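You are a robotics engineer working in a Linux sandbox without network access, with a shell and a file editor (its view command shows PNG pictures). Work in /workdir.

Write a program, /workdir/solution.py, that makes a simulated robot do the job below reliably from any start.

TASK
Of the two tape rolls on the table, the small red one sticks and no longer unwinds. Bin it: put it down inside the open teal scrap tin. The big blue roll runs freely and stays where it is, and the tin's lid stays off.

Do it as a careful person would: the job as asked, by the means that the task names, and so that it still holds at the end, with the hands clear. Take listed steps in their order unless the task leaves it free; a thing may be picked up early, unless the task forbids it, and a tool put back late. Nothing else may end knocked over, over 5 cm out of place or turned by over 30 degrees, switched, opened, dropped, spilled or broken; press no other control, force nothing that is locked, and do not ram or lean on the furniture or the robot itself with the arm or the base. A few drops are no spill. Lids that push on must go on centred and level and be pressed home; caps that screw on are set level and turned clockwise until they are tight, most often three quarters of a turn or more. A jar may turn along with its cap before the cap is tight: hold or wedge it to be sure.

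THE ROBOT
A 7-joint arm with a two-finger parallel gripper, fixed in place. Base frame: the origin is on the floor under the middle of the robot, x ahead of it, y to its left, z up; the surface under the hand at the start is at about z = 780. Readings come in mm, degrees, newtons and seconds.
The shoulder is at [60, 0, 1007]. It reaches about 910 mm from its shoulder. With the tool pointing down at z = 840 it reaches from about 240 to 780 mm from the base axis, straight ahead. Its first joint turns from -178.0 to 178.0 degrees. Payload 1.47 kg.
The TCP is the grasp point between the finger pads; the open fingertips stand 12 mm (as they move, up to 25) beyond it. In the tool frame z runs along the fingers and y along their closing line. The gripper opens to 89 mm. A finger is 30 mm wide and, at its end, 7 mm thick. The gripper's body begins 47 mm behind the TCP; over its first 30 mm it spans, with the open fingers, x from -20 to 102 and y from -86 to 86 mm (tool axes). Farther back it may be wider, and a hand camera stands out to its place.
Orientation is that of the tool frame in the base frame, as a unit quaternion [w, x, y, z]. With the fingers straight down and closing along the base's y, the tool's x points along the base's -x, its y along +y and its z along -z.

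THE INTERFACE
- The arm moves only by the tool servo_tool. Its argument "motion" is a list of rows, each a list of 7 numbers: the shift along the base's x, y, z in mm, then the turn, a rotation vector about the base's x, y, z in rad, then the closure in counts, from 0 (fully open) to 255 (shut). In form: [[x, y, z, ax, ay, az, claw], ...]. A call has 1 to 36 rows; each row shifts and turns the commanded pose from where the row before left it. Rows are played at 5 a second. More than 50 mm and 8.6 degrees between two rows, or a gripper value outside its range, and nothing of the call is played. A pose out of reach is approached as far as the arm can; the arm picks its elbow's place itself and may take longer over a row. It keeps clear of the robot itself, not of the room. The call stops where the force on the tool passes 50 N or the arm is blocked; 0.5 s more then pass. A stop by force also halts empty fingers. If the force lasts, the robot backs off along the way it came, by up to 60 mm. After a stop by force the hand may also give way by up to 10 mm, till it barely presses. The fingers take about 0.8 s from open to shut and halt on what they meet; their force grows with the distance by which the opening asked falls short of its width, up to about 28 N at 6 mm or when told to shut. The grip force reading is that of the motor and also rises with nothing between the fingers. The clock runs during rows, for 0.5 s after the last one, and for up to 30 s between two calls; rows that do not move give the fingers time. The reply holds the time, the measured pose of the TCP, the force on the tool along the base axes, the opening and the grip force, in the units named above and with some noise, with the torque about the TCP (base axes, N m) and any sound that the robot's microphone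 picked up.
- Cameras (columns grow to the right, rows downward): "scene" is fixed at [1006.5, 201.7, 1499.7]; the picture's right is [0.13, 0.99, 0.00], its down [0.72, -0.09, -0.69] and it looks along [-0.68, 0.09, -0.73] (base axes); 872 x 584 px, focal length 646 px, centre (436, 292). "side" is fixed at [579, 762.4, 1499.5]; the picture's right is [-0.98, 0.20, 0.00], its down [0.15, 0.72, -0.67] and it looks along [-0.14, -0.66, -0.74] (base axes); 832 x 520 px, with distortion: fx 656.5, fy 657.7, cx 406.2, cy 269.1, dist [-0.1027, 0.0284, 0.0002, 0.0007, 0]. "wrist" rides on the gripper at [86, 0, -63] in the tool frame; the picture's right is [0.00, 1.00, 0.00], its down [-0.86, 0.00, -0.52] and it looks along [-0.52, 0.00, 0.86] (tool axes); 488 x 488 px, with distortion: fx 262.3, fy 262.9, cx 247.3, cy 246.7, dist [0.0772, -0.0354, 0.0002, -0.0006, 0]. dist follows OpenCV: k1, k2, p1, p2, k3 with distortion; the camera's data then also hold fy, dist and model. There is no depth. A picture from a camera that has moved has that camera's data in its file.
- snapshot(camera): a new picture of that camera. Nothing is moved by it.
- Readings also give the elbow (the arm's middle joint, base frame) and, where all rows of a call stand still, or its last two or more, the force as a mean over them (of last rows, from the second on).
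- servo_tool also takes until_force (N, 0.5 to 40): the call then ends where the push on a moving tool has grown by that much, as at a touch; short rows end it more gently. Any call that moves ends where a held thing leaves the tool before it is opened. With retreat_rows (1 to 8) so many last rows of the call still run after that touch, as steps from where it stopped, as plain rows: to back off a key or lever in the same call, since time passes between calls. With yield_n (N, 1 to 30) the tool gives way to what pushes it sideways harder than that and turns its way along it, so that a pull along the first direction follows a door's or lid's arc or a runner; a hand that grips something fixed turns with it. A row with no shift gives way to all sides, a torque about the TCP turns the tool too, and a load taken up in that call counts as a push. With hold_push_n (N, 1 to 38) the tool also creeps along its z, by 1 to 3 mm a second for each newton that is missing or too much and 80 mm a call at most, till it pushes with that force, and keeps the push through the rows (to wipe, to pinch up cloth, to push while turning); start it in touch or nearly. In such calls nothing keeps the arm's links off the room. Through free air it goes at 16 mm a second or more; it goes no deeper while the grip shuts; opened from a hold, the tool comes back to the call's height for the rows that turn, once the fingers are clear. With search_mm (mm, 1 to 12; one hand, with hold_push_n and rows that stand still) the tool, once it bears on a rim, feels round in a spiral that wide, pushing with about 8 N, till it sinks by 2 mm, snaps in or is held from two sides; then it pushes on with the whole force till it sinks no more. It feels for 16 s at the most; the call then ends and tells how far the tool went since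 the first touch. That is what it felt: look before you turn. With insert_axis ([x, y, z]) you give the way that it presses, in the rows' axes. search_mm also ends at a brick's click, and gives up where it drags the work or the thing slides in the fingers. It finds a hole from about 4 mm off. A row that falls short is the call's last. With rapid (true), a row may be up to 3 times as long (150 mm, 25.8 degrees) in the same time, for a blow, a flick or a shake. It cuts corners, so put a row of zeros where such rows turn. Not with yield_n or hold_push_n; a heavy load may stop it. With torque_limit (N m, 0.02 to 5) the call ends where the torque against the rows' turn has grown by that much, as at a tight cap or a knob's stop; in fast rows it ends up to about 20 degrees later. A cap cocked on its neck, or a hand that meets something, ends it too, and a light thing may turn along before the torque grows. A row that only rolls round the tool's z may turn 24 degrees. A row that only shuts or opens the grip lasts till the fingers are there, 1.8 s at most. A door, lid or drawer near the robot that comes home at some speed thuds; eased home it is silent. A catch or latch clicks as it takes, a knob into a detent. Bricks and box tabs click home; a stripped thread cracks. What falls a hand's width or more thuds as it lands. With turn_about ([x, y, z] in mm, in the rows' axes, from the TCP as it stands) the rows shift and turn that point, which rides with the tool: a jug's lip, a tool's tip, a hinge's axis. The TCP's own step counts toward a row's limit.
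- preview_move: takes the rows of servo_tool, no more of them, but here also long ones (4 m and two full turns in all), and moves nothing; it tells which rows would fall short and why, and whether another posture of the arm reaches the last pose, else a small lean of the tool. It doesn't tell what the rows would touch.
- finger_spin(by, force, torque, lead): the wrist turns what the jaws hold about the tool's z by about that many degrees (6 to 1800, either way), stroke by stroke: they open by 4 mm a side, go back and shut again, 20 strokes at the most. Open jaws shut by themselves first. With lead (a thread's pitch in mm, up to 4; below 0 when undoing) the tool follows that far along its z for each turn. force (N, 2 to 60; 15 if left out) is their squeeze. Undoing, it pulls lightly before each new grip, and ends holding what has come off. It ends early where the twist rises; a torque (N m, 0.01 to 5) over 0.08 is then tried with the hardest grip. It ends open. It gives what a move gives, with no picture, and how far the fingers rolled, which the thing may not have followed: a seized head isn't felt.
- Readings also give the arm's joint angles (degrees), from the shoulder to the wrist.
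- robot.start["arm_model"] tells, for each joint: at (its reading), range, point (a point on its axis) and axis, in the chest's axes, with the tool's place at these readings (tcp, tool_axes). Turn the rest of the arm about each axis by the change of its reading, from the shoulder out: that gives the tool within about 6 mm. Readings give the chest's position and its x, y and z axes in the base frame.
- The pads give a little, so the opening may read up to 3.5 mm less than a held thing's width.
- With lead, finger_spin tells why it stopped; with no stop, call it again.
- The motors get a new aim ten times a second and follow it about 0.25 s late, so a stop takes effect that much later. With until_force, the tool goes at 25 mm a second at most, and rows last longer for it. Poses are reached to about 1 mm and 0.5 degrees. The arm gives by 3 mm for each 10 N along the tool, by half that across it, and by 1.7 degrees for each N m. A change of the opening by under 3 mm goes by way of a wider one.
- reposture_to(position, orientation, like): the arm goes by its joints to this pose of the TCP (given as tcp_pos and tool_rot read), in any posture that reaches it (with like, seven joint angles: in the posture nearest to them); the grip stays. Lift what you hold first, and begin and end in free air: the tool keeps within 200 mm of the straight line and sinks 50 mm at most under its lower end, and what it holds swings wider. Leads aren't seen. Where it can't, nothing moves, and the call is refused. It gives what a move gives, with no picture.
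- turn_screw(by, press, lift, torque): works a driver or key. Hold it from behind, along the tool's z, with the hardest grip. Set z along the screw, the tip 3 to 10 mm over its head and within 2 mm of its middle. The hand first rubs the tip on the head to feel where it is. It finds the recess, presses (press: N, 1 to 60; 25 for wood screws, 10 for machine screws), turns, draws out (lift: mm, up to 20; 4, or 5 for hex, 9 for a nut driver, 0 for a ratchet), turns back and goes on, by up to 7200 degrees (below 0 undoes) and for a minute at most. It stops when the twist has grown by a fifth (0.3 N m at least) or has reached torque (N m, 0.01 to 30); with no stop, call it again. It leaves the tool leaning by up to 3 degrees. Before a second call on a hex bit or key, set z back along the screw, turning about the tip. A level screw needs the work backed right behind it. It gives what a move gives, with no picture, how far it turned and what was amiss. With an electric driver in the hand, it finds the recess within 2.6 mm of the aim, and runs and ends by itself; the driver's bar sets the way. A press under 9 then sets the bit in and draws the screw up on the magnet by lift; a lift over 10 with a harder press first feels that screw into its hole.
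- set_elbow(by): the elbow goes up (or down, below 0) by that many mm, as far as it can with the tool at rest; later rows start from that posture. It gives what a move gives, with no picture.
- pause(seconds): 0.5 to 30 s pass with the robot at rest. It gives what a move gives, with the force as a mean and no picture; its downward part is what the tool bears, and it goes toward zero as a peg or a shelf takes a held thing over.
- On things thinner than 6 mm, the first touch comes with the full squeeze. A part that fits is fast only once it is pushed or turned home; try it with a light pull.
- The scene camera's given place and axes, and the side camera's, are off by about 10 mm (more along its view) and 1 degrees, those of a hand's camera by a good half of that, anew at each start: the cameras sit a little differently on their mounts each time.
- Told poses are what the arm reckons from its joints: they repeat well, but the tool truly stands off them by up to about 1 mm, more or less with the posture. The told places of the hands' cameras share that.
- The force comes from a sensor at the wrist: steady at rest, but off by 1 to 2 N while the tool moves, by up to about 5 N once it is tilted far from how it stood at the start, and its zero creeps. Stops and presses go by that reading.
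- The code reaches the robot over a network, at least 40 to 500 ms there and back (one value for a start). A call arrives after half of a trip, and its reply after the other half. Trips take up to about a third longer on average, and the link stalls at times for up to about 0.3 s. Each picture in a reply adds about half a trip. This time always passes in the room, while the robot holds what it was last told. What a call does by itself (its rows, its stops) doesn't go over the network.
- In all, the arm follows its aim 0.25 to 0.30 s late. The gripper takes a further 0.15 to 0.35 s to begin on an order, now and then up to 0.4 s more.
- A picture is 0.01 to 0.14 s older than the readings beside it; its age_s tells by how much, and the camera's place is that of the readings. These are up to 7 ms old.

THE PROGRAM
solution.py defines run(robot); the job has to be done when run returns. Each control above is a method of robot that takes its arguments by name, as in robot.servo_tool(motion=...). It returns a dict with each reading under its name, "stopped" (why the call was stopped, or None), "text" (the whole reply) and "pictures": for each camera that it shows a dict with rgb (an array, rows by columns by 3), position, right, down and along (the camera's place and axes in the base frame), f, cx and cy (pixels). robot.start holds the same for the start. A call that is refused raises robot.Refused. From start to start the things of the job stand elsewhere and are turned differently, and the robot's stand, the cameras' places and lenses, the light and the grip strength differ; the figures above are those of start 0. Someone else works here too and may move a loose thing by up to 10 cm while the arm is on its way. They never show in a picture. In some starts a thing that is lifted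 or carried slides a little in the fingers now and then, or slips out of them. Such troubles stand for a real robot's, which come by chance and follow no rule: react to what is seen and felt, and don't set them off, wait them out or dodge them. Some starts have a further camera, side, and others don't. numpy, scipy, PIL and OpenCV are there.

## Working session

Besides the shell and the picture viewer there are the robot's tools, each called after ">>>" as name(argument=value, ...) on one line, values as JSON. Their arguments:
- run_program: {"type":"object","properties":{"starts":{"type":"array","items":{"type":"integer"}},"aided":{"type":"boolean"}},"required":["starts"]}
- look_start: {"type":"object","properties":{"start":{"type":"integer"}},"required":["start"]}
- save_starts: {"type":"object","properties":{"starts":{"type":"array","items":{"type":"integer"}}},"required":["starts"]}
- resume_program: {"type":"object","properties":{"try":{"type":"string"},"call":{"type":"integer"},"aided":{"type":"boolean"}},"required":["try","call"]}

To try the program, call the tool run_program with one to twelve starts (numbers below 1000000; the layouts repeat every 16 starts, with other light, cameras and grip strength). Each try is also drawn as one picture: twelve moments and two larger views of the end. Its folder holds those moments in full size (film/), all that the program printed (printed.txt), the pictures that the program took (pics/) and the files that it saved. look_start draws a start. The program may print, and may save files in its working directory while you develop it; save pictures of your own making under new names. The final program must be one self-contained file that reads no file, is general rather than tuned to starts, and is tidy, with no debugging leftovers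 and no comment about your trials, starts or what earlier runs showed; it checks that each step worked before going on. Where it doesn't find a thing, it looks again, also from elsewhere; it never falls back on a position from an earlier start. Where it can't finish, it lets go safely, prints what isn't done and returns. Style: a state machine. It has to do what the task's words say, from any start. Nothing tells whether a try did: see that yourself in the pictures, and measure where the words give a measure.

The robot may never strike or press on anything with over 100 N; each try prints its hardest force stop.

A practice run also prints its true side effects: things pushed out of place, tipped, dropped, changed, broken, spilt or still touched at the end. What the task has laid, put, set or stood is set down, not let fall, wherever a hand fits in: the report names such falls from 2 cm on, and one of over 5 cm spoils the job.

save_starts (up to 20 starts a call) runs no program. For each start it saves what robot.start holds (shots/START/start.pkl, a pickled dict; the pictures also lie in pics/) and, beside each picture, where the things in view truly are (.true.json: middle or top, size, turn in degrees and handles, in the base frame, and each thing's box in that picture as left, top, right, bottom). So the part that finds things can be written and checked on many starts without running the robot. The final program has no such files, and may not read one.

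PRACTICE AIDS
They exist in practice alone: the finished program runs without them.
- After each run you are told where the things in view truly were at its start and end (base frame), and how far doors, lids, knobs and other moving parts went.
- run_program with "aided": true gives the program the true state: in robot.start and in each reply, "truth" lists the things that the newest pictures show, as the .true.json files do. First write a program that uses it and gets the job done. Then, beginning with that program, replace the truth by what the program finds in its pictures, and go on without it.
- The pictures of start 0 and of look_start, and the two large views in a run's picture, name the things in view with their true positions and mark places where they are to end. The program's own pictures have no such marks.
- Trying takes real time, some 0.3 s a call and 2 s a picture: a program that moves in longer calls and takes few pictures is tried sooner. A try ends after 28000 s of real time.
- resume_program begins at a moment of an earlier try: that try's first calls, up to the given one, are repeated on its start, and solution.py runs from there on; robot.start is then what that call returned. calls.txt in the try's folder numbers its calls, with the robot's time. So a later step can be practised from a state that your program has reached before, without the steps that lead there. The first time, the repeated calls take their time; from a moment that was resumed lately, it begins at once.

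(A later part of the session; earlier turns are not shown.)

View /workdir/dev/ends_final.png

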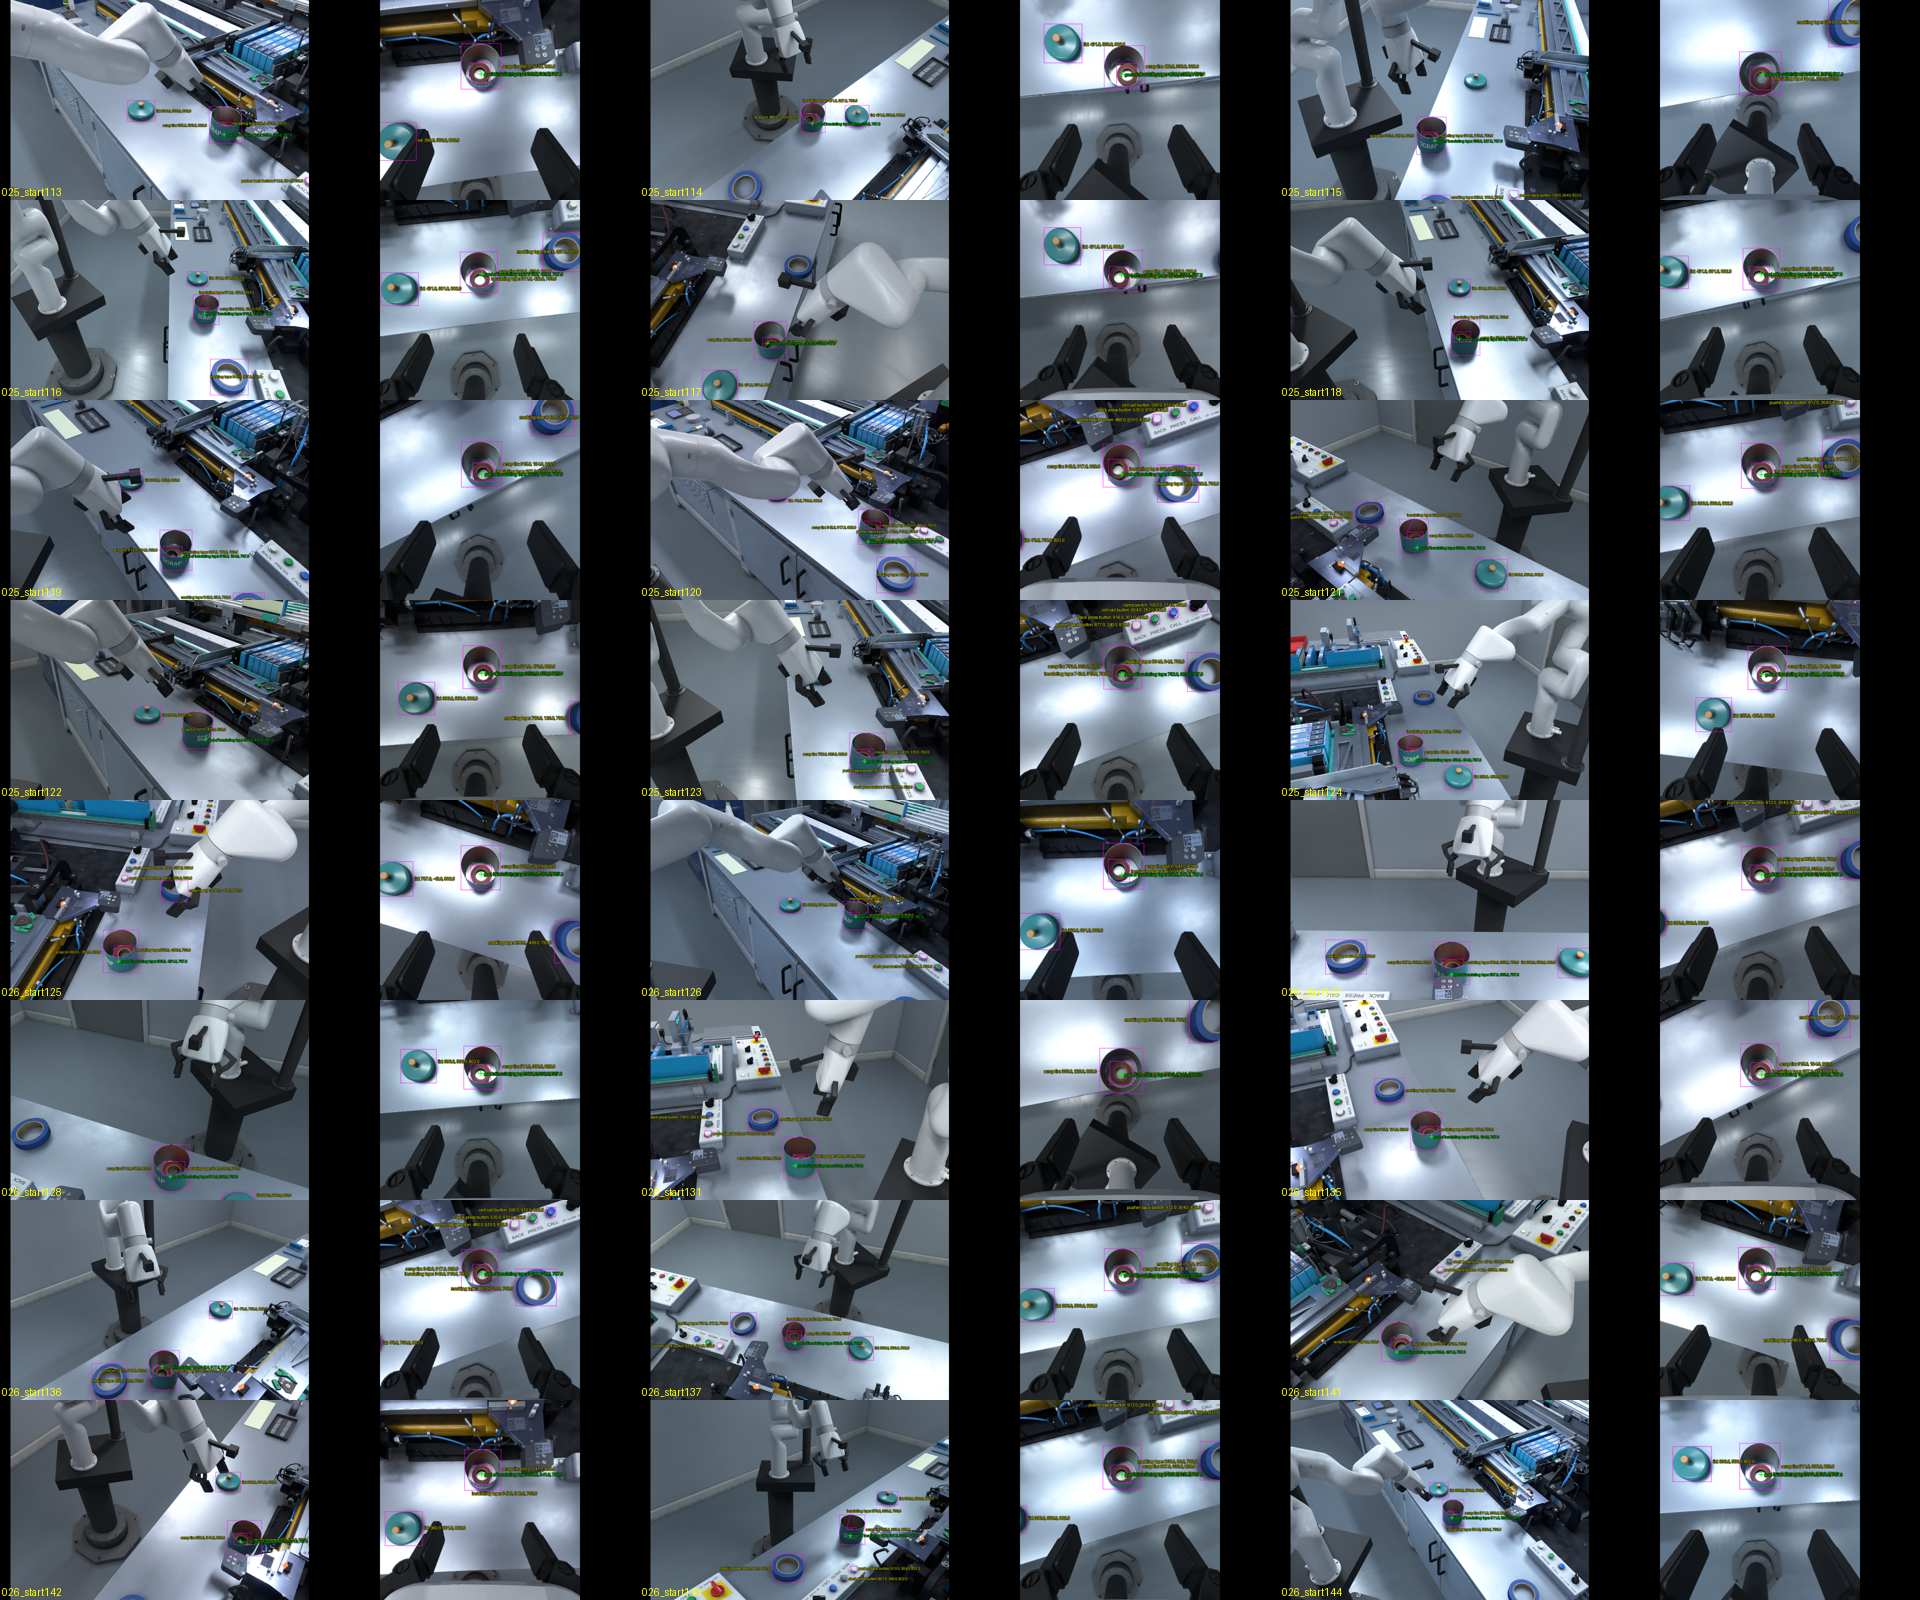

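```bash
cd /workdir/runs; ls 026_start144/film; python3 - <<'E'
from PIL import Image, ImageDraw
sel=[('026_start144',['022','036','054','056','080','095','098']),('026_start137',None),('025_start123',None)]
import glob,os
rows=[]
for r in ('026_start144','026_start137','025_start123'):
    rows.append((r,sorted(glob.glob(r+'/pics/*_scene.png'))))
W,H=480,322
n=max(len(x[1]) for x in rows)
sheet=Image.new('RGB',(W*n,H*3))
for i,(r,fs) in enumerate(rows):
    for j,f in enumerate(fs):
        im=Image.open(f).convert('RGB').resize((W,H)); ImageDraw.Draw(im).text((2,2),r+' '+os.path.basename(f),fill='yellow'); sheet.paste(im,(j*W,i*H))
sheet.save('../dev/slips_final.png'); print(sheet.size)
E
```

```text
00_0s.png
01_21s.png
02_45s.png
03_59s.png
04_83s.png
05_96s.png
06_116s.png
07_141s.png
08_161s.png
09_181s.png
10_214s.png
11_245s.png
(1920, 966)
```

View /workdir/dev/slips_final.png

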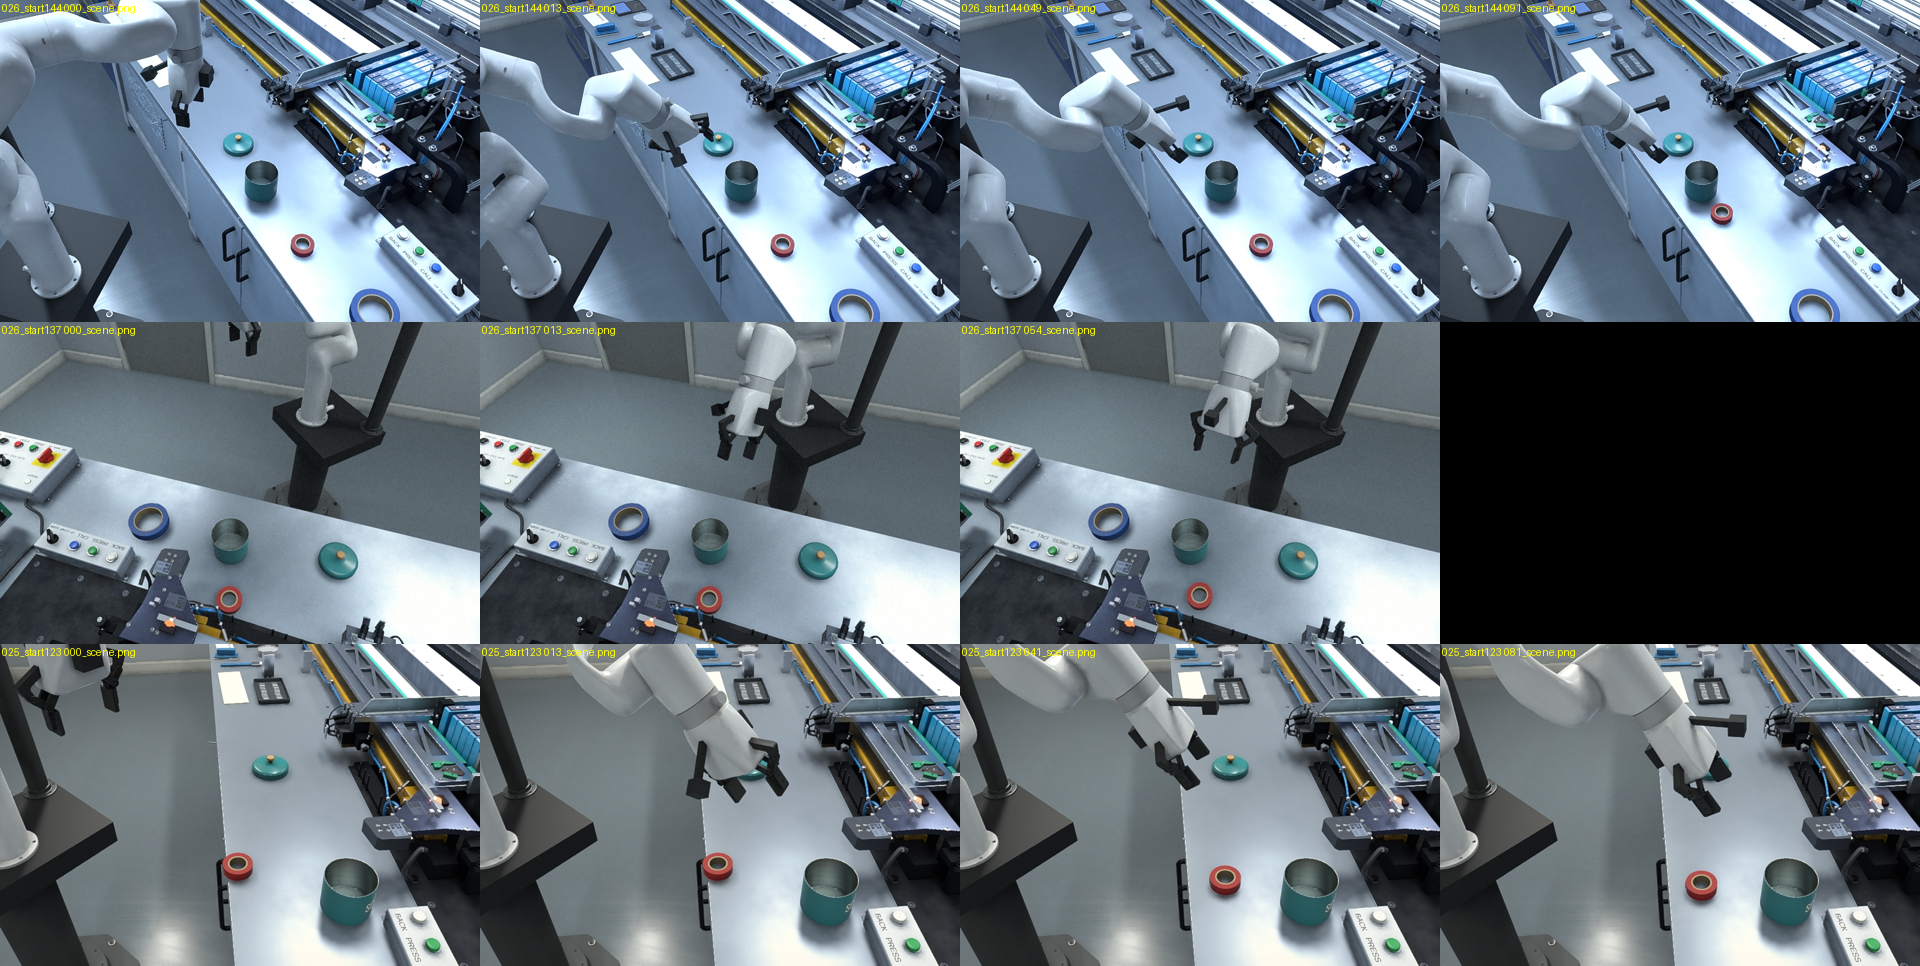

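View /workdir/runs/026_start144/film.png

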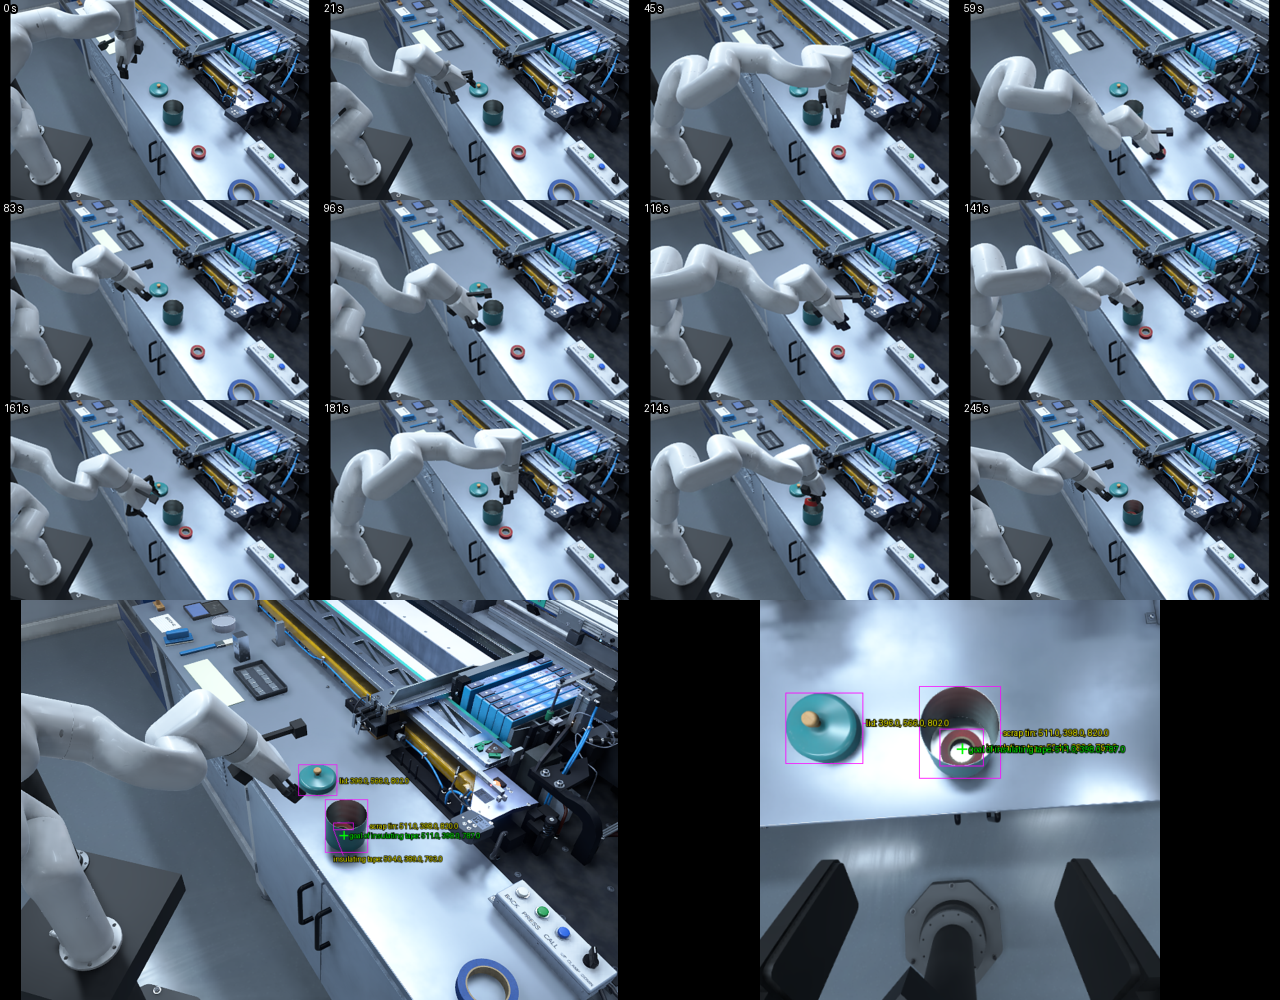

